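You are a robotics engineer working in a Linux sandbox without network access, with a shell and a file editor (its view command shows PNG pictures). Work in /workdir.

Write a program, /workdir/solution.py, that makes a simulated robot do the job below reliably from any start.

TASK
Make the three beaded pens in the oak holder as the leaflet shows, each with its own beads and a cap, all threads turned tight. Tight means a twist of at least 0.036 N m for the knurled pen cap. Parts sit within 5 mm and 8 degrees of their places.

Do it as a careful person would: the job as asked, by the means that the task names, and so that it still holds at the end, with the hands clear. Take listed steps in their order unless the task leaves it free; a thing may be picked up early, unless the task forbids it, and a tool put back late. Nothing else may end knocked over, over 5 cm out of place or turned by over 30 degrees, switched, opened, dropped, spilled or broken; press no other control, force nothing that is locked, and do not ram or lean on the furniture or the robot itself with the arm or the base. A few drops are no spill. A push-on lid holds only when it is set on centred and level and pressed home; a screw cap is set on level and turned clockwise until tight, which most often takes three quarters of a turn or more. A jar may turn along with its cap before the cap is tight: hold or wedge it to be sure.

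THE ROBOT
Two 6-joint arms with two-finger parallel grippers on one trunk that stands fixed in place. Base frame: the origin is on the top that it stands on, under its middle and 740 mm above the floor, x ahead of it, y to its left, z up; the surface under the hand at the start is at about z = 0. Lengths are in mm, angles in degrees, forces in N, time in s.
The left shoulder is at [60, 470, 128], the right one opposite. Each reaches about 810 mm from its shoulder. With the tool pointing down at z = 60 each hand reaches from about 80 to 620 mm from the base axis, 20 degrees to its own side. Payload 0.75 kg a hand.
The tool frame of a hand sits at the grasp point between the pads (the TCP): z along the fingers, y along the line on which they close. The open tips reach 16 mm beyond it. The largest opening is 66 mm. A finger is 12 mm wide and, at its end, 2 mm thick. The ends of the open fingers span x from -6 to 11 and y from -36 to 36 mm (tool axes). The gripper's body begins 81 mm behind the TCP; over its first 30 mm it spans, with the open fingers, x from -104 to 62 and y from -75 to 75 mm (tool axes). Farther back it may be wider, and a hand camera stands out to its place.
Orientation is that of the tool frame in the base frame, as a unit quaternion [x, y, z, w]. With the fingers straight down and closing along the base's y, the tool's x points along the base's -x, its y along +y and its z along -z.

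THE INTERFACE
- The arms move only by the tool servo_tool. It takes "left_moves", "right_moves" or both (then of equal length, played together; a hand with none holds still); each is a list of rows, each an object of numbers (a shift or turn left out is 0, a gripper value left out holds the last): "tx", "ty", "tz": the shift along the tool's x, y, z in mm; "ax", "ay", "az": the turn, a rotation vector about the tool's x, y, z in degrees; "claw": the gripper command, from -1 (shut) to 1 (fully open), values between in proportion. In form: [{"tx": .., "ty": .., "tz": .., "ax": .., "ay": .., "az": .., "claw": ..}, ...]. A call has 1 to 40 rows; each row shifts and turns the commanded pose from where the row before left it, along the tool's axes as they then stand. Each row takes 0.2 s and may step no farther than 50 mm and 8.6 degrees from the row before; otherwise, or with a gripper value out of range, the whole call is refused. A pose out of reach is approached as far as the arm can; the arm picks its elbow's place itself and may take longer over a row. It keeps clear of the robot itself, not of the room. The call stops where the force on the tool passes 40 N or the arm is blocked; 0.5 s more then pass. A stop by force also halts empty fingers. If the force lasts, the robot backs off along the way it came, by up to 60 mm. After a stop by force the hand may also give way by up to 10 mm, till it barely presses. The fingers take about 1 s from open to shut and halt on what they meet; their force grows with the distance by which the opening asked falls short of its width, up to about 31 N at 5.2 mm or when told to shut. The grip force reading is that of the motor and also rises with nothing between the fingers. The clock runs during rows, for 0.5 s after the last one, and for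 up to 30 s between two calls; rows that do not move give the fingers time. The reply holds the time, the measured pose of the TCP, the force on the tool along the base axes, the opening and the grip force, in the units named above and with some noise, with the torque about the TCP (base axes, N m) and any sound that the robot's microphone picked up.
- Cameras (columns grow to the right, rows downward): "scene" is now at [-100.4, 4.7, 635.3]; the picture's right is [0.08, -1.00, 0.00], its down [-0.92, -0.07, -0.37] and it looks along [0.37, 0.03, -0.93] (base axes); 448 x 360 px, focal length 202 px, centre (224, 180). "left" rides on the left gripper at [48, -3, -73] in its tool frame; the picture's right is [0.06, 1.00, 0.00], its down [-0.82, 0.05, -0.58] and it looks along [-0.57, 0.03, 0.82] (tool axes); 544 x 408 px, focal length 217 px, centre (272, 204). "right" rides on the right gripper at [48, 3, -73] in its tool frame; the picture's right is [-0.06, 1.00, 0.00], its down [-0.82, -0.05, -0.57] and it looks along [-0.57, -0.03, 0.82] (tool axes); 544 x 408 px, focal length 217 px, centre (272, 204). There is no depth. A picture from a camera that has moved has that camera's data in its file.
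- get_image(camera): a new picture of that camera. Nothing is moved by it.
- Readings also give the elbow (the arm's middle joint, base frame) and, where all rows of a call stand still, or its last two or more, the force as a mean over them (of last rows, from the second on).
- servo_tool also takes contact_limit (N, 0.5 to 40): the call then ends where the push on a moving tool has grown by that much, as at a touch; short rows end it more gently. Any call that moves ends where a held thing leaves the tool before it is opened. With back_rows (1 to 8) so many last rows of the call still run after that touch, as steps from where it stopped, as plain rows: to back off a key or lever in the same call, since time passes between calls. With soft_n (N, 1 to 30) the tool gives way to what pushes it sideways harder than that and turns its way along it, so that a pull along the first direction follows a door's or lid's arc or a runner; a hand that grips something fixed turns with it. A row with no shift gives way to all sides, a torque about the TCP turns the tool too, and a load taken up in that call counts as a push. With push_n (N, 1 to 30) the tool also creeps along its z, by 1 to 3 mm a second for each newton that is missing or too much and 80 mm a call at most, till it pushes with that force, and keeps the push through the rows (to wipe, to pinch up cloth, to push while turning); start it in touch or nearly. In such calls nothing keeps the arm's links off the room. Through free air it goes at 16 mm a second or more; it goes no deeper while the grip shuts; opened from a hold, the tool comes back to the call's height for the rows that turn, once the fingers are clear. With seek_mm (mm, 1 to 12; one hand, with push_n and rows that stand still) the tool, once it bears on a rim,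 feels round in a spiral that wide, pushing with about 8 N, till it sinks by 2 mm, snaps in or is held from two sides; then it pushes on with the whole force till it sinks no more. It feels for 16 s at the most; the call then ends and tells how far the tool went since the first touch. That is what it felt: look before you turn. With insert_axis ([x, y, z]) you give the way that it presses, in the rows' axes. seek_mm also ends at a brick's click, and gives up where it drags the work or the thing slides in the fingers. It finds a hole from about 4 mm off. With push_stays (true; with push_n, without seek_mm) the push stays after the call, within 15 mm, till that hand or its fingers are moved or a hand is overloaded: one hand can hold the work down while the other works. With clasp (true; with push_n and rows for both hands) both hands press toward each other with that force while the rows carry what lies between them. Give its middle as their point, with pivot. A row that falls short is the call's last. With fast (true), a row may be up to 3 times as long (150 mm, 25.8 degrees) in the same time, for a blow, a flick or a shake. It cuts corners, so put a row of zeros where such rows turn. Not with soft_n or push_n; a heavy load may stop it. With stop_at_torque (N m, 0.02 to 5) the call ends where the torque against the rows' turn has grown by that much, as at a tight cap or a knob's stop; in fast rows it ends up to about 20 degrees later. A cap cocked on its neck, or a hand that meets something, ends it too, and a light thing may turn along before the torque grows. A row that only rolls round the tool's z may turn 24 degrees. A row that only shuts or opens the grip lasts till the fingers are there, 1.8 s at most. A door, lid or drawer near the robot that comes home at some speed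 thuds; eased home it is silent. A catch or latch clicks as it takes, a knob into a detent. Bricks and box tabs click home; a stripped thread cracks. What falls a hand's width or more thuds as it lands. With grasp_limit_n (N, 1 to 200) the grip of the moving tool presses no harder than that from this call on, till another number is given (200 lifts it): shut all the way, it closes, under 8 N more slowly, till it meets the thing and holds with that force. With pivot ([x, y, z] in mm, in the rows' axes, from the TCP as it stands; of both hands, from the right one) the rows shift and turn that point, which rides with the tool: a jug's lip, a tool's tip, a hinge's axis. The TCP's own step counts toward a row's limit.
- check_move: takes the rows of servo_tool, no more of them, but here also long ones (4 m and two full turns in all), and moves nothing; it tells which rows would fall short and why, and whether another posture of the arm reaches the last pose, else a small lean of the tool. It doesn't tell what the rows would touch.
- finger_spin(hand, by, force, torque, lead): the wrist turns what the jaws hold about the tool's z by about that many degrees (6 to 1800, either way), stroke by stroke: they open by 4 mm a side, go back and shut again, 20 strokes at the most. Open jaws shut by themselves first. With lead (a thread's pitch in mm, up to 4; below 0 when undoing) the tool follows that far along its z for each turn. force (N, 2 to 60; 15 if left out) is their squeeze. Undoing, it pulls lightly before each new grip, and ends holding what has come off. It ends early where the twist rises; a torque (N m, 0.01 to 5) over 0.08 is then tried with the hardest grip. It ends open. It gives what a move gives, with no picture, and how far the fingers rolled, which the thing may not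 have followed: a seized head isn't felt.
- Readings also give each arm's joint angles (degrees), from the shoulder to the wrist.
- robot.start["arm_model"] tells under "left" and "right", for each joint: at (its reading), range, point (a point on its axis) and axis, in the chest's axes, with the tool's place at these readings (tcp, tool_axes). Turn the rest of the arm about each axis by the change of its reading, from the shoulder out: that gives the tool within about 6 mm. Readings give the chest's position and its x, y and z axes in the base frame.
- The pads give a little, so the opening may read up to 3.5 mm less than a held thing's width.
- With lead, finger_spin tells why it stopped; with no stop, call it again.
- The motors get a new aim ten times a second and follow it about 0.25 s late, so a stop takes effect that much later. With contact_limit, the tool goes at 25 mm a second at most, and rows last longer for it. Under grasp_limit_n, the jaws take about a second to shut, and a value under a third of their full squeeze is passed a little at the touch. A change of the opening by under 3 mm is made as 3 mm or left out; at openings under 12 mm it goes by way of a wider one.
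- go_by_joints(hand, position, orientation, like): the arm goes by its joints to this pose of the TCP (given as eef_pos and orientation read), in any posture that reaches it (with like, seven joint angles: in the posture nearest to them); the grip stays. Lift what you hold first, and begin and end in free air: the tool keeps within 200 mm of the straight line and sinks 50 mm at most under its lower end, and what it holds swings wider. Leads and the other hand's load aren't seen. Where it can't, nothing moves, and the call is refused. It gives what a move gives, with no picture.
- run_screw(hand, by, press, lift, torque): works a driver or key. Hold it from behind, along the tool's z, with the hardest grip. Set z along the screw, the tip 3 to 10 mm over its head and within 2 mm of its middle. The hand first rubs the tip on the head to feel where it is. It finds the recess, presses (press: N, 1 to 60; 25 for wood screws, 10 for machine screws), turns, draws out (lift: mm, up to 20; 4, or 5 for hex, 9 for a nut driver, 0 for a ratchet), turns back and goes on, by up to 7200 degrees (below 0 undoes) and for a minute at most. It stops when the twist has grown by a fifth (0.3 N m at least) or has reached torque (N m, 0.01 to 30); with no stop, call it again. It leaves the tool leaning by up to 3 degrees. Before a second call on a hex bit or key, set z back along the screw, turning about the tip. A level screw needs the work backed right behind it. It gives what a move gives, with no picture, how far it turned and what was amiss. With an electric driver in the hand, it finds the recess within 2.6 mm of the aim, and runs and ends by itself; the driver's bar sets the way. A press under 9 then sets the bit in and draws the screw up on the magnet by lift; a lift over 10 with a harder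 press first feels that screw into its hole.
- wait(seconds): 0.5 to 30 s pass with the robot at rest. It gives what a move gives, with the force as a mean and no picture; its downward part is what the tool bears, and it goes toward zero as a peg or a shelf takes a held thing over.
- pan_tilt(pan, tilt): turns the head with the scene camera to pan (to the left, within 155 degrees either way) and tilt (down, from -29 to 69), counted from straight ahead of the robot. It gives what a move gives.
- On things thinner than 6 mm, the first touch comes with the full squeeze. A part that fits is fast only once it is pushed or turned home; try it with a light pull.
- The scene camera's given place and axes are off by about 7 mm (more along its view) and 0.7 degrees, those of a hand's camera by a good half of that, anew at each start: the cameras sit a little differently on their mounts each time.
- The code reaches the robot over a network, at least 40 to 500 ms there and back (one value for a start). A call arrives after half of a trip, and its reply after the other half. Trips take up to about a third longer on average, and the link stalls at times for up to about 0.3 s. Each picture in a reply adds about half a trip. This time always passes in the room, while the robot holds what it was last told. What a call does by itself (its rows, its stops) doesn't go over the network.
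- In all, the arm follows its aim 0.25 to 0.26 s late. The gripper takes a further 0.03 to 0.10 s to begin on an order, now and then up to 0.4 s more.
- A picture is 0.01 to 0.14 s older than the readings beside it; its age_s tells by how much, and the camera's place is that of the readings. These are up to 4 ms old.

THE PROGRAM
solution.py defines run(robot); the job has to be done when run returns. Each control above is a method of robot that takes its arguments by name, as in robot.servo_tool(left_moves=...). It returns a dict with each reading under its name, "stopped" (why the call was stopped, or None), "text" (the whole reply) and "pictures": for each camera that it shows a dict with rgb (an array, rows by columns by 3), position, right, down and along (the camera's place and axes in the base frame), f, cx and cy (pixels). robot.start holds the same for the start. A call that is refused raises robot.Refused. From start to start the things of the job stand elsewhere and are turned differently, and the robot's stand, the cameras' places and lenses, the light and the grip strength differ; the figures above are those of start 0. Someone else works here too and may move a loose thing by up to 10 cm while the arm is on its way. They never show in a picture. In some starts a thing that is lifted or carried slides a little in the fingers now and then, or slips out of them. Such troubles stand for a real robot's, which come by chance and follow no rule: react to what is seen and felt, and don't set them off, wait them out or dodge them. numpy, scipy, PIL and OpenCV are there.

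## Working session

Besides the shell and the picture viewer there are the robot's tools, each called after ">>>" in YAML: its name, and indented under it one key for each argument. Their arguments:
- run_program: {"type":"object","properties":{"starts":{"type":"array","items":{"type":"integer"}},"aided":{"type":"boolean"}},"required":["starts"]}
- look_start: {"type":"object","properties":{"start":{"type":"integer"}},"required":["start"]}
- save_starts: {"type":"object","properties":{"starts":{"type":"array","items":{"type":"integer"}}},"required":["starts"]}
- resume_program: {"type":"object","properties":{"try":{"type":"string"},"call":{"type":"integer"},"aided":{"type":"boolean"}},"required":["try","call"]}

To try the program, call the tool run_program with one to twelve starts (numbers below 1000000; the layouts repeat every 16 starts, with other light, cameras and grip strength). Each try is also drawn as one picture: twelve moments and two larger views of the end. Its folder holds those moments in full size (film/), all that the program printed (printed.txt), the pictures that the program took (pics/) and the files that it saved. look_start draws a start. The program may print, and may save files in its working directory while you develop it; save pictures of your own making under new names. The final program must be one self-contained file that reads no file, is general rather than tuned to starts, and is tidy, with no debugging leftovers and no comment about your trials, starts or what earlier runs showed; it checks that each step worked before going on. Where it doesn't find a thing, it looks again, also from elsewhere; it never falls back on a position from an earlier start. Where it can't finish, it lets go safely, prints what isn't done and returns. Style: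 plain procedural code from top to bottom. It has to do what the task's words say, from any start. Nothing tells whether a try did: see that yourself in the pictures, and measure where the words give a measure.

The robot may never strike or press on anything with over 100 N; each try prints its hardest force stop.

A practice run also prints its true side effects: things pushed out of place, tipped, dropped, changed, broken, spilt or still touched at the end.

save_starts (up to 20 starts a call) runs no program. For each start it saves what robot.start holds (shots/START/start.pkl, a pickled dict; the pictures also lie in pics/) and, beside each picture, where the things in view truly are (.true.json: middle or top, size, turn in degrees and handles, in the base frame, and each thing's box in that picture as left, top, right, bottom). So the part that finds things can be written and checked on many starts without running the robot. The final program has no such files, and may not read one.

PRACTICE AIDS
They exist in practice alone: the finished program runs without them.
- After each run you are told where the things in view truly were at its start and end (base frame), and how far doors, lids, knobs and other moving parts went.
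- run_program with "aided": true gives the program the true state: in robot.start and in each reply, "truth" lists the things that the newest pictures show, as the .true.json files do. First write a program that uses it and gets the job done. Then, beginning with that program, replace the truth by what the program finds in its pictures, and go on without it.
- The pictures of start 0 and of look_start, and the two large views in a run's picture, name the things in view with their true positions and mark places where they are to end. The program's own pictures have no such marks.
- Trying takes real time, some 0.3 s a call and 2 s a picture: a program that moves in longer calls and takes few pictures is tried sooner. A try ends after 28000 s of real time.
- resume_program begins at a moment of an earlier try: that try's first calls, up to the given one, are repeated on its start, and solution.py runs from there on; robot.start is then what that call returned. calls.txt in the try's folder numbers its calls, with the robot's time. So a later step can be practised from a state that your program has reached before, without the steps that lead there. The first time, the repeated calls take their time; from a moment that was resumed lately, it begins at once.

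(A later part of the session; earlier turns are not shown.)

```bash
cd /workdir && ls && wc -l src/*.py
```

```text
an1.py
an2.py
an3.py
an4.py
an5.py
an6.py
build.py
crop.py
d.py
dev.py
devlib.py
ed.py
exp.py
exp_full.py
exp_head.py
kin.py
lib0.py
lib1.py
mock.py
mont.py
out.txt
pics
runs
shots
solution.py
src
start0
t1.py
t10.py
t11.py
t12.py
t13.py
t2.py
t3.py
t4.py
t5.py
t6.py
t7.py
t8.py
t9.py
tab.py
tmp
v.py
vis0.py
  263 src/a_arm.py
   98 src/b_room.py
  372 src/c_see.py
  160 src/d_parts.py
   43 src/dev_log.py
  104 src/e_survey.py
  180 src/f_pick.py
  103 src/g_pens.py
   95 src/h_thread.py
  108 src/i_caps.py
   35 src/j_run.py
 1561 total
```

```bash
cd /workdir && cat src/a_arm.py src/b_room.py
```

```text
from itertools import combinations

import cv2
import numpy as np
from scipy import ndimage
from scipy.optimize import least_squares
from scipy.spatial.transform import Rotation

# The leaflet's pens from left to right, seen from the holder's red stripe, each with its beads from the bottom up.
DESIGN = dict(pink=('purple', 'white', 'orange'), teal=('yellow', 'red', 'black'), purple=('green', 'pink', 'blue'))


# ---------------------------------------------------------------- geometry

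UP = np.array([0., 0, 1])
YAWS = np.arange(0, 360, 10)


class Trouble(Exception):
    """A step did not work."""


class NoWay(Trouble):
    """The hand has no room for a step."""


def turn(vector):
    return Rotation.from_rotvec(vector, degrees=True).as_matrix()


def turn_of(matrix):
    return Rotation.from_matrix(matrix).as_rotvec(degrees=True)


def rot_y(angle):
    c, s = np.cos(np.radians(angle)), np.sin(np.radians(angle))
    return np.array([[c, 0, s], [0, 1, 0], [-s, 0, c]])


def rot_z(angle):
    c, s = np.cos(np.radians(angle)), np.sin(np.radians(angle))
    return np.array([[c, -s, 0], [s, c, 0], [0, 0, 1]])


def level(angle):
    """The level unit vector with this heading."""
    return rot_z(angle)[:, 0]


def norm(v):
    return np.linalg.norm(v, axis=-1)


def unit(v):
    return v / np.maximum(norm(v), 1e-9)[..., None]


def heading(v):
    return np.degrees(np.arctan2(v[1], v[0]))


def wrap(angle):
    return (angle + 180) % 360 - 180


def grid(*ranges):
    """All combinations of the given values, one to a row."""
    return np.stack(np.meshgrid(*ranges, indexing='ij'), -1).reshape(-1, len(ranges)).astype(float)


def grip_axes(yaw, lean=0.):
    """Fingers down, the camera's side towards the heading yaw, and the tips leaning that way."""
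    return rot_z(yaw) @ rot_y(-lean) @ np.diag([1., -1, -1])


# ---------------------------------------------------------------- the arms

HANDS = ('left', 'right')
SIDE = {'left': 1, 'right': -1}
SHOULDER = {hand: np.array([60., 470 * SIDE[hand], 128]) for hand in HANDS}
LOWEST = np.array([-150., -95, 24, -160, 15, -166])
HIGHEST = np.array([150., 75, 165, 160, 120, 166])
FRICTION = np.array([.26, .57, .42, .15, .16, .3])  # degrees by which a moving joint trails its aim
STATE = {}


def outward(hand, place):
    return heading(place[:2] - SHOULDER[hand][:2])


def forward(hand, q):
    """Pose of the tool at the joint angles q."""
    s = -SIDE[hand]
    axes = rot_z(s * q[0]) @ rot_y(q[1])
    place = SHOULDER[hand] + axes @ [60, 0, 300]
    axes = axes @ rot_y(q[2])
    place = place + axes[:, 2] * 300
    axes = axes @ rot_z(s * q[3]) @ rot_y(q[4]) @ rot_z(s * q[5])
    return place + axes[:, 2] * 200, axes


def inverse(hand, place, axes):
    """Joint angles for a pose of the tool; beyond reach, those of the stretched arm."""
    s = -SIDE[hand]
    wrist = place - axes[:, 2] * 200 - SHOULDER[hand]
    span, upper, bend = norm(wrist), np.hypot(60, 300), heading([300, 60])
    elbow = np.degrees(np.arccos(np.clip((span ** 2 - upper ** 2 - 300 ** 2) / (600 * upper), -1, 1)))
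    lift = np.degrees(np.arccos(np.clip((span ** 2 + upper ** 2 - 300 ** 2) / (2 * upper * span), -1, 1)))
    q1, q2 = heading([wrist[2], norm(wrist[:2])]) - lift - bend, elbow + bend
    m = (rot_z(heading(wrist)) @ rot_y(q1 + q2)).T @ axes
    q3, q4, q5 = heading(m[:, 2]), np.degrees(np.arccos(np.clip(m[2, 2], -1, 1))), heading([-m[2, 0], m[2, 1]])
    return np.array([s * heading(wrist), q1, q2, s * q3, q4, s * q5])


def joints_for(hand, place, axes):
    """The joint readings at which the tool truly has this pose."""
    return inverse(hand, place - STATE[hand]['shift'], axes) - STATE[hand]['zero']


def true_pose(hand, q):
    place, axes = forward(hand, q + STATE[hand]['zero'])
    return place + STATE[hand]['shift'], axes


def leeway(q):
    """Degrees left to the nearest joint limit, or until the elbow stands out too far to the side."""
    elbow = -306 * np.sin(np.radians(q[1] + 11)) * np.sin(np.radians(q[0]))
    return min((q - LOWEST).min(), (HIGHEST - q).min(), (55 - elbow) / 5)


def read_pose(hand):
    reply = STATE['reply']
    return np.array(reply[hand + '_eef_pos'], float), Rotation.from_quat(reply[hand + '_orientation']).as_matrix()


def read_joints(hand):
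    return inverse(hand, *read_pose(hand))


def pose(hand):
    return true_pose(hand, read_joints(hand))


def opening(hand):
    return STATE['reply'][hand + '_opening']


def reset_aim(hand, aim):
    """Give the arm a known aim, from which later rows count."""
    place, axes = forward(hand, aim)
    STATE['reply'] = STATE['robot'].go_by_joints(hand=hand, position=place.tolist(), like=list(STATE['reply'][hand + '_joint angles']),
                                                 orientation=Rotation.from_matrix(axes).as_quat().tolist())
    STATE[hand]['aim'] = aim


def follow(hand, aims, width=None):
    """Send the arm's aim along a list of joint angles."""
    arm, rows = STATE[hand], []
    place, axes = forward(hand, arm['aim'])
    for q in aims:
        next_place, next_axes = forward(hand, q)
        shift, swing = next_place - place, turn_of(axes.T @ next_axes)
        parts = int(max(norm(shift) / 48, abs(swing[2]) / 23 if norm(shift) + norm(swing[:2]) < 1e-6 else norm(swing) / 8.4)) + 1
        for _ in range(parts):
            step = np.r_[axes.T @ shift, swing] / parts
            rows.append(dict(zip(('tx', 'ty', 'tz', 'ax', 'ay', 'az'), map(float, step.round(6)))))
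            axes = axes @ turn(swing / parts)
        place = next_place
    if width is not None:
        rows[0]['claw'] = float(np.clip(width / 33 - 1, -1, 1))
    for first in range(0, len(rows), 40):
        STATE['reply'] = STATE['robot'].servo_tool(**{hand + '_moves': rows[first:first + 40]})
        log_move(hand, aims, first + 40 >= len(rows))  #DEV
        if STATE['reply']['stopped']:
            arm['aim'] = read_joints(hand)
            raise Trouble('the %s arm was stopped: %s' % (hand, STATE['reply']['stopped']))
        if 'out of reach' in STATE['reply']['text']:
            reset_aim(hand, read_joints(hand) + sag(hand, read_joints(hand)))
            raise Trouble('the %s arm fell short of its aim' % hand)
    arm['aim'] = aims[-1]


def sag(hand, q):
    """By how much the aim has to lead the joints to carry the arm's weight."""
    return STATE[hand]['sag'] - [0, np.sin(np.radians(q[1] + 11)), 0, 0, 0, 0]


def drive(hand, path, width=None):
    """Move the joints along a path. The aim leads them by what weight and friction take."""
    aims, way, last = [], np.zeros(6), read_joints(hand)
    for q in path:
        way, last = np.clip(way + (q - last) / .2, -1, 1), q
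        aims.append(q + sag(hand, q) + FRICTION * way)
    follow(hand, aims, width)
    log_drive(hand, path, way)  #DEV


def set_jaws(hand, width):
    """Open or shut the fingers with the arm at rest."""
    drive(hand, [read_joints(hand)] * 4, width)


def arrive(hand, goal, run_up, tolerance, rounds=1):
    """Come to joint angles precisely: always by the same run-up, with an aim that leads by what the joints trailed in the mean."""
    top = goal + run_up + sag(hand, goal + run_up)
    aim, leads = goal + sag(hand, goal) - FRICTION * np.clip(run_up / .4, -1, 1), []
    for count in range(1, 17):
        back = STATE[hand]['aim'] if leads else top
        follow(hand, [(back + top) / 2, top, top] + [top + (aim - top) * t for t in (.35, .7, 1)])
        leads.append(aim - read_joints(hand))
        aim, miss = goal + np.mean(leads[-8:], 0), pose(hand)[0] - true_pose(hand, goal)[0]
        if count >= rounds and norm(miss[:2]) < tolerance * (1 + count / 10) and abs(miss[2]) < 1 + count / 2:
            break
    out('arrive', count, miss)  #DEV
    if norm(miss) > 4:
        raise Trouble('the %s hand does not get to its place' % hand)
    return aim


def straight(hand, start, end, step):
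    """Joint angles along the straight way of the tool between two sets of joint angles."""
    (p0, r0), (p1, r1) = forward(hand, start), forward(hand, end)
    swing = turn_of(r0.T @ r1)
    count = int(max(norm(p1 - p0) / step, norm(swing) / 7)) + 1
    return [inverse(hand, p0 + (p1 - p0) * t, r0 @ turn(swing * t)) for t in np.arange(1, count + 1) / count]


def by_joints(hand, start, end, bow=0):
    """Joint angles along the way on which all joints turn evenly, with a soft start and end. The waist may bow out on it."""
    def at(t):
        return start + (end - start) * t - [bow * np.sin(np.pi * t), 0, 0, 0, 0, 0]
    poses = [forward(hand, at(t)) for t in np.linspace(0, 1, 9)]
    pace = max(max(norm(b[0] - a[0]) / 28, norm(turn_of(a[1].T @ b[1])) / 5.6) for a, b in zip(poses, poses[1:]))
    return [at(t - np.sin(2 * np.pi * t) / (5 * np.pi)) for t in np.linspace(0, 1, int(8 * pace) + 3)[1:]]


def upward(hand, q, height):
    """Joint angles from q up to a height: straight, or where the joints don't allow that, by one joint alone."""
    path = [q]
    for _ in range(25):
        place, axes = true_pose(hand, path[-1])
        rise = min(20, height - place[2])
        if rise < 1:
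            break
        turned = np.degrees(rise / max(norm(place[:2] - SHOULDER[hand][:2]), 300)) * np.eye(6)
        options = [joints_for(hand, place + rise * UP, axes), path[-1] - turned[1], path[-1] - 2 * turned[2]]
        options = [q for q in options if leeway(q) > min(0, leeway(path[-1])) - .01 and np.abs(q - path[-1]).max() < 15]
        path += options[:1]
    return path


def begin(robot):
    """Start from a known aim of both arms, with nothing measured yet."""
    STATE.update(robot=robot, reply=robot.start, blocks={}, parts={}, done={}, busy=None, chance=np.random.default_rng(0))
    for hand in HANDS:
        place, axes = read_pose(hand)
        STATE[hand] = dict(zero=np.zeros(6), shift=np.zeros(3), sag=np.array([0, -.2, -.4, 0, -.2, 0]),
                           eye=MOUNT[hand][0], eye_axes=MOUNT[hand][1], load=np.zeros((0, 3)), origin=None,
                           eye_shift=robot.start['pictures'][hand]['position'] - place - axes @ MOUNT[hand][0])
    for hand in HANDS:
        place, axes = read_pose(hand)
        reset_aim(hand, inverse(hand, place + 20 * UP, axes))

# ---------------------------------------------------------------- keeping clear

BODY = np.r_[grid(np.linspace(-30, 25, 4), np.linspace(-75, 75, 11), [-81, -111]),
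             grid([45, 62], [-12, 12], [-74, -92]),
             grid([-55, -70, -86], [-30, -10, 10, 30], [-95]), grid([-104], [-30, -10, 10, 30], [-112, -131, -150]),
             grid([-80, -45, 35], [-35, 0, 35], [-140, -170]), grid([-45, 45], [-45, 0, 45], [-200])]
LEAFLET = 470  # it leans back from somewhere beyond this line
SHOULDERS = [hand + ' shoulder' for hand in HANDS]


def outline(hand, width):
    """Points all over a hand and what it holds, in the tool's frame."""
    back, across, outer, side = grid([0, 8, 16, 26, 36, 48, 64, 80], [0, .5, 1], [0, 1], [-1, 1]).T
    x = -1 - .35 * back + across * (9.7 + .7 * back)
    y = width / 2 + outer * (2 + .4 * np.minimum(back, 50))
    return np.r_[np.c_[x, y * side, 16 - back], BODY, STATE[hand]['load']]


def block(name, place, top, radius=0., half=(0., 0.), yaw=0.):
    """Note an upright box with rounded corners as being in the way."""
    STATE['blocks'][name] = (place[0], place[1], np.radians(yaw), half[0], half[1], radius, top)


def gaps(points, spare=()):
    """The distance of each point from each noted box."""
    x, y, z = points.T[:, :, None]
    bx, by, yaw, length, breadth, radius, top = np.array([b for name, b in STATE['blocks'].items() if name not in spare]).T
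    along = np.abs((x - bx) * np.cos(yaw) + (y - by) * np.sin(yaw)) - length
    across = np.abs((y - by) * np.cos(yaw) - (x - bx) * np.sin(yaw)) - breadth
    beside = np.hypot(np.maximum(along, 0), np.maximum(across, 0)) + np.minimum(np.maximum(along, across), 0) - radius
    return np.maximum(beside, z - top)


def clearances(hand, path, width, spare=()):
    """How near the hand comes, on a path of joint angles, to each noted box, the table, the walls and the leaflet."""
    shape = outline(hand, width)
    points = np.array([place + shape @ axes.T for place, axes in (true_pose(hand, q) for q in path)])
    x, y, z = points.transpose(2, 0, 1)
    room = [z[:, shape[:, 2] < -25].min() - 8, 590 - np.abs(y).max(), (LEAFLET + z / 2 - x).min()]
    return np.r_[gaps(points.reshape(-1, 3), spare).min(0), room]


def travel(hand, goal, width=None, spare=()):
    """Go to the joint angles goal: up as far as need be, across, and down."""
    start, jaws = read_joints(hand), max(opening(hand), width or 0)
    wanted = np.minimum(clearances(hand, [start, goal], jaws, spare), 18) - 2
    far = norm(forward(hand, goal)[0] - forward(hand, start)[0]) > 60 or np.abs(goal - start).max() > 20
    routes = []
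    for bow, height in grid([0, 12, 25, 40], [0, 60, 110, 180, 215, 250, 290]):
        up, down = upward(hand, start, height), upward(hand, goal, height)[::-1]
        across = by_joints(hand, up[-1], down[0], bow)
        lowest = min(true_pose(hand, q)[0][2] for q in across)
        route = up[1:] + across + down[1:]
        routes.append((min((clearances(hand, route, jaws, spare) - wanted).min(), lowest - 52 * far, 0), -len(routes), route))
        if routes[-1][0] == 0:
            break
    if max(routes)[0] < -3: out('tight route', hand, max(routes)[:2], forward(hand, start)[0], forward(hand, goal)[0])  #DEV
    drive(hand, max(routes)[2], width)
    STATE[hand]['sag'] = STATE[hand]['sag'] + np.clip(goal - read_joints(hand), -.5, .5) / 3


def viewpoint(hand, target, axes, spot):
    """Joint angles at which the target is at a given spot of the tool's frame."""
    return joints_for(hand, target - axes @ spot, axes)


def choose(hand, target, spots, options, width, spare=(), least=1):
    """Of (drawback, axes) options, the best axes with which the target can be at each of some spots of the tool's frame."""
    best, chosen, now = -np.inf, None, read_joints(hand)
    for drawback, axes in options:
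        postures = [viewpoint(hand, target, axes, spot) for spot in spots]
        slack = min(map(leeway, postures))
        if slack > 2.5 and np.ptp(postures, axis=0).max() < 60:
            *gap, leaflet = clearances(hand, postures, width, spare)
            room = min(*gap, leaflet + max(0, target[0] + 25 - LEAFLET - target[2] / 2))
            score = min(room, 16) + min(leaflet, 0) / 3 + min(slack, 15) / 3 - np.abs(postures[0] - now).max() / 100
            score += STATE['chance'].random() - drawback
            if room > least and score > best:
                best, chosen = score, axes
    if chosen is None:
        raise NoWay('the %s hand has no way to %s' % (hand, np.round(target)))
    return chosen


def park(hand, width=None):
    travel(hand, joints_for(hand, SHOULDER[hand] + [270, -35 * SIDE[hand], 140], grip_axes(180)), width)
    if STATE['busy'] == hand:
        STATE['busy'] = None


def use(hand):
    """Make way for a hand."""
    if STATE['busy'] not in (None, hand):
        park(STATE['busy'])
    STATE['busy'] = hand
    return hand
```

```bash
cd /workdir && cat src/c_see.py
```

```text
# ---------------------------------------------------------------- pictures

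def mount(side):
    """Nominal place and axes (right, down, along) of a hand's camera in the tool's frame."""
    axes = [[.059 * side, -.8168, -.5738], [.9983, .0484 * side, .034 * side], [0, -.575, .8182]]
    return np.array([47.75, -2.9 * side, -73.4]), Rotation.from_matrix(axes).as_matrix()


MOUNT = {hand: mount(SIDE[hand]) for hand in HANDS}
TIP_FAR, TIP_NEAR = np.array([-1.08, -.07, 15.1]), np.array([8.63, .38, 16.64])  # corners of a finger's end
EDGE_FAR, EDGE_NEAR = np.array([-.373, .106, -1]), np.array([.188, .476, -1])  # its edges from there on


def take(camera):
    """A new picture, with the camera's pose as the robot gives it."""
    reply = STATE['robot'].get_image(camera=camera)
    log_pic(camera, reply)  #DEV
    return as_view(camera, reply['pictures'][camera])


def as_view(camera, picture):
    axes = Rotation.from_matrix(np.transpose([picture['right'], picture['down'], picture['along']])).as_matrix()
    view = dict(image=picture['rgb'].astype(np.float32), place=np.array(picture['position'], float), axes=axes,
                focus=picture['f'], centre=np.array([picture['cx'], picture['cy']]) - .5)
    if camera in HANDS:
        tool_axes = axes @ MOUNT[camera][1].T
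        tool_place = view['place'] - STATE[camera]['eye_shift'] - tool_axes @ MOUNT[camera][0]
        view.update(hand=camera, joints=inverse(camera, tool_place, tool_axes), opening=opening(camera))
    return view


def placed(view):
    """The view with the pose that its camera truly had."""
    arm = STATE[view['hand']]
    place, axes = true_pose(view['hand'], view['joints'])
    return dict(view, tool=(place, axes), place=place + axes @ arm['eye'], axes=axes @ arm['eye_axes'])


def in_tool(view):
    """The view with its camera's pose in the tool's frame."""
    return dict(view, place=STATE[view['hand']]['eye'], axes=STATE[view['hand']]['eye_axes'])


def project(view, points):
    local = (points - view['place']) @ view['axes']
    return local[..., :2] / np.maximum(local[..., 2:], 1) * view['focus'] + view['centre']


def ray(view, pixels):
    flat = (np.asarray(pixels, float) - view['centre']) / view['focus']
    return unit(np.concatenate([flat, np.ones_like(flat[..., :1])], -1) @ view['axes'].T)


def at_height(view, pixels, height):
    way = ray(view, pixels)
    return view['place'] + way * (height - view['place'][2]) / np.minimum(way[..., 2:], -.05)


def sample(image, pixels):
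    """The picture's values at any array of pixels; zero outside."""
    flat = pixels.reshape(-1, 2).astype(np.float32)
    padded = np.zeros((-len(flat) % 1000 + len(flat), 2), np.float32)
    padded[:len(flat)] = flat
    values = cv2.remap(image, padded.reshape(-1, 1000, 2), None, cv2.INTER_LINEAR)
    return values.reshape(len(padded), -1)[:len(flat)].reshape(pixels.shape[:-1] + image.shape[2:])


def unhidden(view):
    """One where the picture is clear of the fingers and of its own border, else zero."""
    free = np.zeros(view['image'].shape[:2], np.float32)
    free[3:-3, 3:-3] = 1
    if 'hand' in view:
        knee = TIP_NEAR + 44 * EDGE_NEAR
        finger = np.array([TIP_FAR + 80 * EDGE_FAR, TIP_FAR, TIP_NEAR, knee, knee + [7, 45, -6], [-31, 90, -65]])
        for side in (-1, 1):
            corners = project(in_tool(view), (finger + [0, view['opening'] / 2, 0]) * [1, side, 1]).round().astype(np.int32)
            cv2.fillPoly(free, [corners], 0)
            cv2.polylines(free, [corners], True, 0, 5)
    return free


def whitest(images):
    """The colour that the white table has in these pictures."""
    pixels = np.concatenate([image[::4, ::4].reshape(-1, 3) for image in images])
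    pixels = pixels[pixels.max(1) < 252]
    return np.median(pixels[pixels.min(1) > np.percentile(pixels.min(1), 75)], 0)


def look(hand):
    """A new picture of a calibrated hand camera, in which white is one."""
    view = placed(take(hand))
    return dict(view, image=view['image'] / STATE[hand]['white'], free=unhidden(view))


def look_at(hand, target, axes, spot, width=None):
    """A picture with the target at a given spot of the tool's frame."""
    travel(hand, viewpoint(hand, target, axes, spot), width)
    return look(hand)


def edge(start, end, inside, count):
    """Points along a straight edge, with its direction and a point on the inner side."""
    start, end = np.array(start, float), np.array(end, float)
    points = start + np.linspace(.06, .94, count)[:, None] * (end - start)
    return np.stack([points, np.tile(unit(end - start), (count, 1)), np.tile(inside, (count, 1))])


def find_edges(view, values, edges, reach):
    """Where the values fall off outward near a model's edges: model points, pixels found and their normals."""
    points, ways, insides = edges
    pixels = project(view, points)
    along = unit(project(view, points + ways / 10) - pixels)
    normals = along[:, ::-1] * [1, -1]
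    normals *= np.sign(((pixels - project(view, insides)) * normals).sum(1))[:, None]
    steps = np.arange(-reach - 1.5, reach + 1.6, .5)
    lines = pixels[:, None] + steps[:, None] * normals[:, None]
    profile = np.mean([sample(values, lines + k * along[:, None]) for k in (-.7, 0, .7)], 0)
    fall, steps = profile[:, :-4] - profile[:, 4:], steps[2:-2]
    best = np.argmax(fall[:, 1:-1] * np.exp(-.5 * (steps[1:-1] / reach) ** 2), 1) + 1
    before, peak, after = (fall[np.arange(len(best)), best + k] for k in (-1, 0, 1))
    shift = steps[best] + np.clip((before - after) / np.minimum(before - 2 * peak + after, -1e-6), -2, 2) / 4
    found = pixels + shift[:, None] * normals
    good = (peak > .15) & (sample(view['free'], pixels) > .99) & (sample(view['free'], found) > .99)
    return points[good], found[good], normals[good]


def misfit(view, points, found, normals):
    return ((project(view, points) - found) * normals).sum(1)


# ---------------------------------------------------------------- the holder

HALF_LENGTH, HALF_WIDTH, HOLDER_TOP, PITCH, HOLE = 95, 35, 45, 60, 6.7
STRIPE_END, STRIPE_FRONT, STRIPE_BACK = 80, -31, -25


def tints(view):
    """How much each pixel looks like the holder's wood, its red stripe and its dark holes."""
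    red, green, blue = view['image'].transpose(2, 0, 1)
    return [(red - blue) / .35, (red - 2 * green + blue) / .5, -red / .4]


def from_holder(view, holder):
    """The view with its camera's pose in the frame of a holder at (x, y, yaw)."""
    back = rot_z(-holder[2])
    return dict(view, place=back @ (view['place'] - [holder[0], holder[1], 0]), axes=back @ view['axes'])


def holder_edges(eye):
    """The holder's outline as seen from a place in its own frame, the edges of its stripe and those of its holes."""
    corners = np.array([[-1, -1], [1, -1], [1, 1], [-1, 1]]) * [HALF_LENGTH, HALF_WIDTH]
    facing = [(eye[:2] - corner) @ level(90 * k - 90)[:2] > 0 for k, corner in enumerate(corners)]
    wood, middle = [], [0, 0, HOLDER_TOP / 2]
    for k, corner in enumerate(corners):
        height = 0 if facing[k] else HOLDER_TOP
        wood.append(edge([*corner, height], [*corners[k - 3], height], middle, 8 if k % 2 else 16))
        if facing[k] != facing[k - 1]:
            wood.append(edge([*corner, 0], [*corner, HOLDER_TOP], middle, 5))
    middle = [0, (STRIPE_FRONT + STRIPE_BACK) / 2, HOLDER_TOP]
    stripe = [edge([-STRIPE_END, y, HOLDER_TOP], [STRIPE_END, y, HOLDER_TOP], middle, 12) for y in (STRIPE_FRONT, STRIPE_BACK)]
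    stripe += [edge([x, middle[1] - 1, HOLDER_TOP], [x, middle[1] + 1, HOLDER_TOP], middle, 2) for x in (-STRIPE_END, STRIPE_END)]
    ring = np.array([level(angle) for angle in range(0, 360, 30)])
    holes = [np.stack([[x, 0, HOLDER_TOP] + HOLE * ring, np.cross(UP, ring), [x, 0, HOLDER_TOP] + 0 * ring]) for x in (-PITCH, 0, PITCH)]
    return [np.concatenate(edges, 1) for edges in (wood, stripe, holes)]


def spot_holder(view, near, span, yaws):
    """The rough pose (x, y, yaw) of the holder within span of a place, and how well it matches."""
    steps = np.arange(-span - 120, span + 121, 3)
    ground = grid(near[0] + steps, near[1] + steps, [0]).reshape(len(steps), len(steps), 3)
    red, green, blue = cv2.blur(view['image'], (3, 3)).transpose(2, 0, 1)
    wood = np.clip(((red - blue) / (red + blue + .1) - .16) / .08, -1, 1) * view['free']
    wood = np.minimum(*(sample(wood, project(view, ground + height * UP)) for height in (4, HOLDER_TOP - 2)))
    patch, fits = grid(np.arange(-120, 121, 3), np.arange(-120, 121, 3), [0]), []
    for yaw in yaws:
        beyond = (np.abs(patch @ rot_z(yaw))[:, :2] - [HALF_LENGTH, HALF_WIDTH]).max(1).reshape(81, 81)
        template = (np.where(beyond < 0, 1, -1. * (beyond < 14)) / (beyond < 0).sum()).astype(np.float32)
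        scores = cv2.matchTemplate(wood, template, cv2.TM_CCORR)
        row, column = np.unravel_index(scores.argmax(), scores.shape)
        fits.append((scores.max(), *ground[row + 40, column + 40, :2], yaw))
    score, *holder = max(fits)
    return np.array(holder), score


def stripe_side(views, holder):
    """The holder's pose, turned by half a turn if its stripe is on the other side."""
    def redness(pose):
        band = grid(np.arange(-60, 61, 5), np.arange(-36, -19), [HOLDER_TOP])
        return sum(sample(tints(view)[1] * view['free'], project(from_holder(view, pose), band)).reshape(25, -1).max(1).sum()
                   for view in views)
    return max((holder, holder + [0, 0, 180]), key=redness)


def match_holder(view, holder, reach):
    """The holder's edges that are found near where they should be: those of wood, stripe and holes."""
    local = from_holder(view, holder)
    return [find_edges(local, values, edges, reach) for values, edges in zip(tints(view), holder_edges(local['place']))]


def fit_holder(views, holder):
    """The holder's pose near a given one that fits the pictures best, and how many edges per picture agree with it."""
    def misfits(trial, matches):
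        return np.concatenate([(trial - holder) / 3] + [misfit(from_holder(view, trial), *found) + spread for view, match in zip(views, matches)
                                                         for found, spread in zip(match, STATE[view['hand']]['spread'])])
    fitted = holder
    for reach in (8, 4, 2):
        matches = [match_holder(view, fitted, reach)[:1 if reach > 6 else 2] for view in views]
        fitted = least_squares(misfits, fitted, args=(matches,), loss='soft_l1', f_scale=reach / 5).x
    return fitted, (np.abs(misfits(fitted, matches)) < 1.5).sum() / len(views)


def note_holder(holder):
    STATE['holder'] = holder
    block('holder', holder, HOLDER_TOP, 2, (HALF_LENGTH, HALF_WIDTH), holder[2])
    for colour in STATE['done']:
        block(colour + ' pen', socket(colour), 154, 11)


def socket(colour):
    """The place on the table under the holder's hole for a pen."""
    x, y, yaw = STATE['holder']
    return np.array([x, y, 0]) + PITCH * (list(DESIGN).index(colour) - 1) * level(yaw)


def find_holder(hand):
    """Measure the holder anew from where all of it is in view, until two measurements agree."""
    spot, last = np.array([0, 0, 185]), STATE['holder']
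    tag('holder')  #DEV
    for attempt in range(4):
        target = np.array([*last[:2], 20])
        options = [(10 * abs(level(yaw - last[2])[0]) + abs(lean - 10) / 4, grip_axes(yaw, lean)) for yaw in YAWS for lean in (-5, 10, 25)]
        view = look_at(hand, target, choose(hand, target, [spot], options, opening(hand)), spot)
        holder, agreeing = fit_holder([view], spot_holder(view, last, 130, last[2] + np.arange(-60, 61, 5))[0])
        out('find holder', holder - last, agreeing)  #DEV
        if agreeing > 45:
            note_holder(holder)
            if norm(holder - last) < 2.5:
                return
            last = holder
    raise Trouble('the holder was not found')


# ---------------------------------------------------------------- calibration

def finger_edges(width):
    one = np.concatenate([edge(TIP_FAR, TIP_NEAR, TIP_FAR + 10 * EDGE_NEAR, 8)[:, 1:-1],
                          edge(TIP_FAR, TIP_FAR + 50 * EDGE_FAR, TIP_NEAR + 20 * EDGE_NEAR, 20),
                          edge(TIP_NEAR, TIP_NEAR + 40 * EDGE_NEAR, TIP_FAR + 20 * EDGE_FAR, 20)], 1)
    one[::2, :, 1] += width / 2
    return np.concatenate([one, one * [1, -1, 1]], 1)


def set_errors(hand, errors):
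    """Take on errors of the joints' zeros, of the shoulder's place, and of the camera's place and axes."""
    STATE[hand].update(zero=errors[:6], shift=errors[6:9], eye=MOUNT[hand][0] + errors[9:12],
                       eye_axes=turn(errors[12:15]) @ MOUNT[hand][1], spread=errors[15:18])


def match_fingers(views):
    """Find the camera's place from the fingers, the only thing that stays dark in all its pictures."""
    hand = views[0]['hand']
    dark = -np.percentile([view['image'].mean(2) for view in views], 85, axis=0).astype(np.float32) / .8
    view = dict(views[0], free=np.pad(np.ones(np.subtract(dark.shape, 12), np.float32), 6))
    edges = finger_edges(view['opening'])
    for reach in (24, 16, 10, 6, 3, 2):
        found = find_edges(in_tool(view), dark, edges, reach)
        fit = least_squares(lambda eye: np.r_[misfit(dict(in_tool(view), place=eye), *found), (eye - MOUNT[hand][0]) / 10],
                            STATE[hand]['eye'], loss='soft_l1', f_scale=reach / 8)
        STATE[hand]['eye'] = fit.x
    return found


def adjust(views, holder):
    """Fit the errors of both arms and the holder's pose to pictures of the holder. Returns the pose and the misfit."""
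    fingers, unknowns = {}, np.r_[np.zeros(36), holder]
    for k, hand in enumerate(HANDS):
        set_errors(hand, np.zeros(18))
        own = [view for view in views if view['hand'] == hand]
        STATE[hand]['white'] = whitest([view['image'] for view in own])
        for view in own:
            view['image'] = view['image'] / STATE[hand]['white']
        fingers[hand] = own[0], match_fingers(own)
        unknowns[18 * k + 9:18 * k + 12] = STATE[hand]['eye'] - MOUNT[hand][0]
        for view in own:
            view['free'] = unhidden(view)
    likely = np.r_[np.tile([2.5] * 6 + [2, 2, .7] + [10] * 3 + [.4] * 3 + [1] * 3, 2), 30, 30, 10]
    start = np.r_[np.zeros(36), holder]

    def misfits(unknowns, matches, noise):
        for k, hand in enumerate(HANDS):
            set_errors(hand, unknowns[18 * k:18 * k + 18])
        parts = [(unknowns - start) / likely * 2] + [misfit(in_tool(view), *found) / .4 for view, found in fingers.values()]
        for view, match in zip(views, matches):
            local = from_holder(placed(view), unknowns[36:])
            parts += [(misfit(local, *found) + spread) / noise for found, spread in zip(match, STATE[view['hand']]['spread'])]
        return np.concatenate(parts)

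    corners = grid([-60, -60, 60, 60], [-20, 20], [HOLDER_TOP / 2])
    matches = []
    for view in map(placed, views):
        rough = spot_holder(view, holder, 75, holder[2] + np.arange(-16, 17, 4))[0]
        matches.append([(corners, project(from_holder(view, rough), corners), np.repeat(np.tile(np.eye(2), (2, 1)), 2, 0))])
    for reach in (24, 12, 6, 3, 2):
        if reach < 24:
            matches = [match_holder(placed(view), unknowns[36:], reach)[:1 if reach > 6 else 3] for view in views]
        unknowns = least_squares(misfits, unknowns, args=(matches, reach / 5), loss='soft_l1', x_scale=likely, max_nfev=12).x
        rest = misfits(unknowns, matches, 1)
        if reach == 12:
            unknowns[36:] = start[36:] = stripe_side([placed(view) for view in views], unknowns[36:])
    return unknowns[36:], np.percentile(np.abs(rest), 80), len(rest) / len(views)


def calibration_postures(hand, target, count):
    """Postures, as unlike each other as may be, from which the hand's camera sees the target."""
    options = []
    for yaw, lean, distance in grid(np.arange(0, 360, 20), [-35, -15, 10, 30], [150, 200]):
        q = viewpoint(hand, target, grip_axes(yaw, lean), [10, 0, distance])
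        if leeway(q) > 4 and clearances(hand, [q], 66).min() > 12:
            options.append(q)
    options = np.array(options)
    scaled = options / (options.std(0) + 5)
    chosen = [int(options[:, 5].argmin())]
    while len(chosen) < count:
        chosen.append(int(norm(scaled[:, None] - scaled[chosen]).min(1).argmax()))
    return sorted(options[chosen], key=lambda q: q[5] + q[3] / 2)


def overview():
    """A picture of the whole table from the head."""
    STATE['reply'] = STATE['robot'].pan_tilt(pan=0., tilt=58.)
    view = take('scene')
    return dict(view, image=view['image'] / whitest([view['image']]), free=unhidden(view))


def note_clutter(scene):
    """Keep clear of any large coloured thing on the table but the holder."""
    image = scene['image']
    ground = at_height(scene, grid(np.arange(image.shape[0]), np.arange(image.shape[1]))[:, ::-1], 15).reshape(image.shape)
    coloured = (np.ptp(image, axis=2) > .3 * image.max(2) + .03) & (np.abs(ground[..., :2] - [270, 0]) < [230, 700]).all(2)
    labels, count = ndimage.label(ndimage.binary_opening(ndimage.binary_closing(coloured), iterations=3))
    for label in range(1, count + 1):
        place, size, yaw = cv2.minAreaRect(ground[labels == label][:, :2].astype(np.float32))
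        if min(size) > 50 and norm(place - STATE['holder'][:2]) > 90:
            block('clutter %d' % label, place, 95, 20, np.divide(size, 2) - 20, yaw)


def calibrate():
    """Measure the holder, and with it how far the arms and their cameras are from what they read."""
    block('head pole', [0, 0], 700, 65)
    block('the unknown', [300, 0], 150, 900)
    for hand in HANDS:
        block(hand + ' shoulder', SHOULDER[hand], 190, 102)
        park(hand, 66)
    for attempt in range(3):
        scene = overview()
        holder, score = spot_holder(scene, [330, 0], 210, np.arange(0, 180, 5))
        out('scene holder', holder, score, tshow('holder'))  #DEV
        views = []
        for hand in HANDS:
            for q in calibration_postures(hand, np.array([*holder[:2], 30]), 9):
                travel(hand, q)
                views.append(take(hand))
            park(hand)
        holder, rest, count = adjust(views, holder)
        out('adjust', holder, rest, count, *[STATE[h][k] for h in HANDS for k in ('zero', 'shift', 'eye', 'spread')])  #DEV
        if rest < .8 and count > 50:
            note_holder(holder)
            note_clutter(scene)
            return
    raise Trouble('the holder could not be measured')
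```

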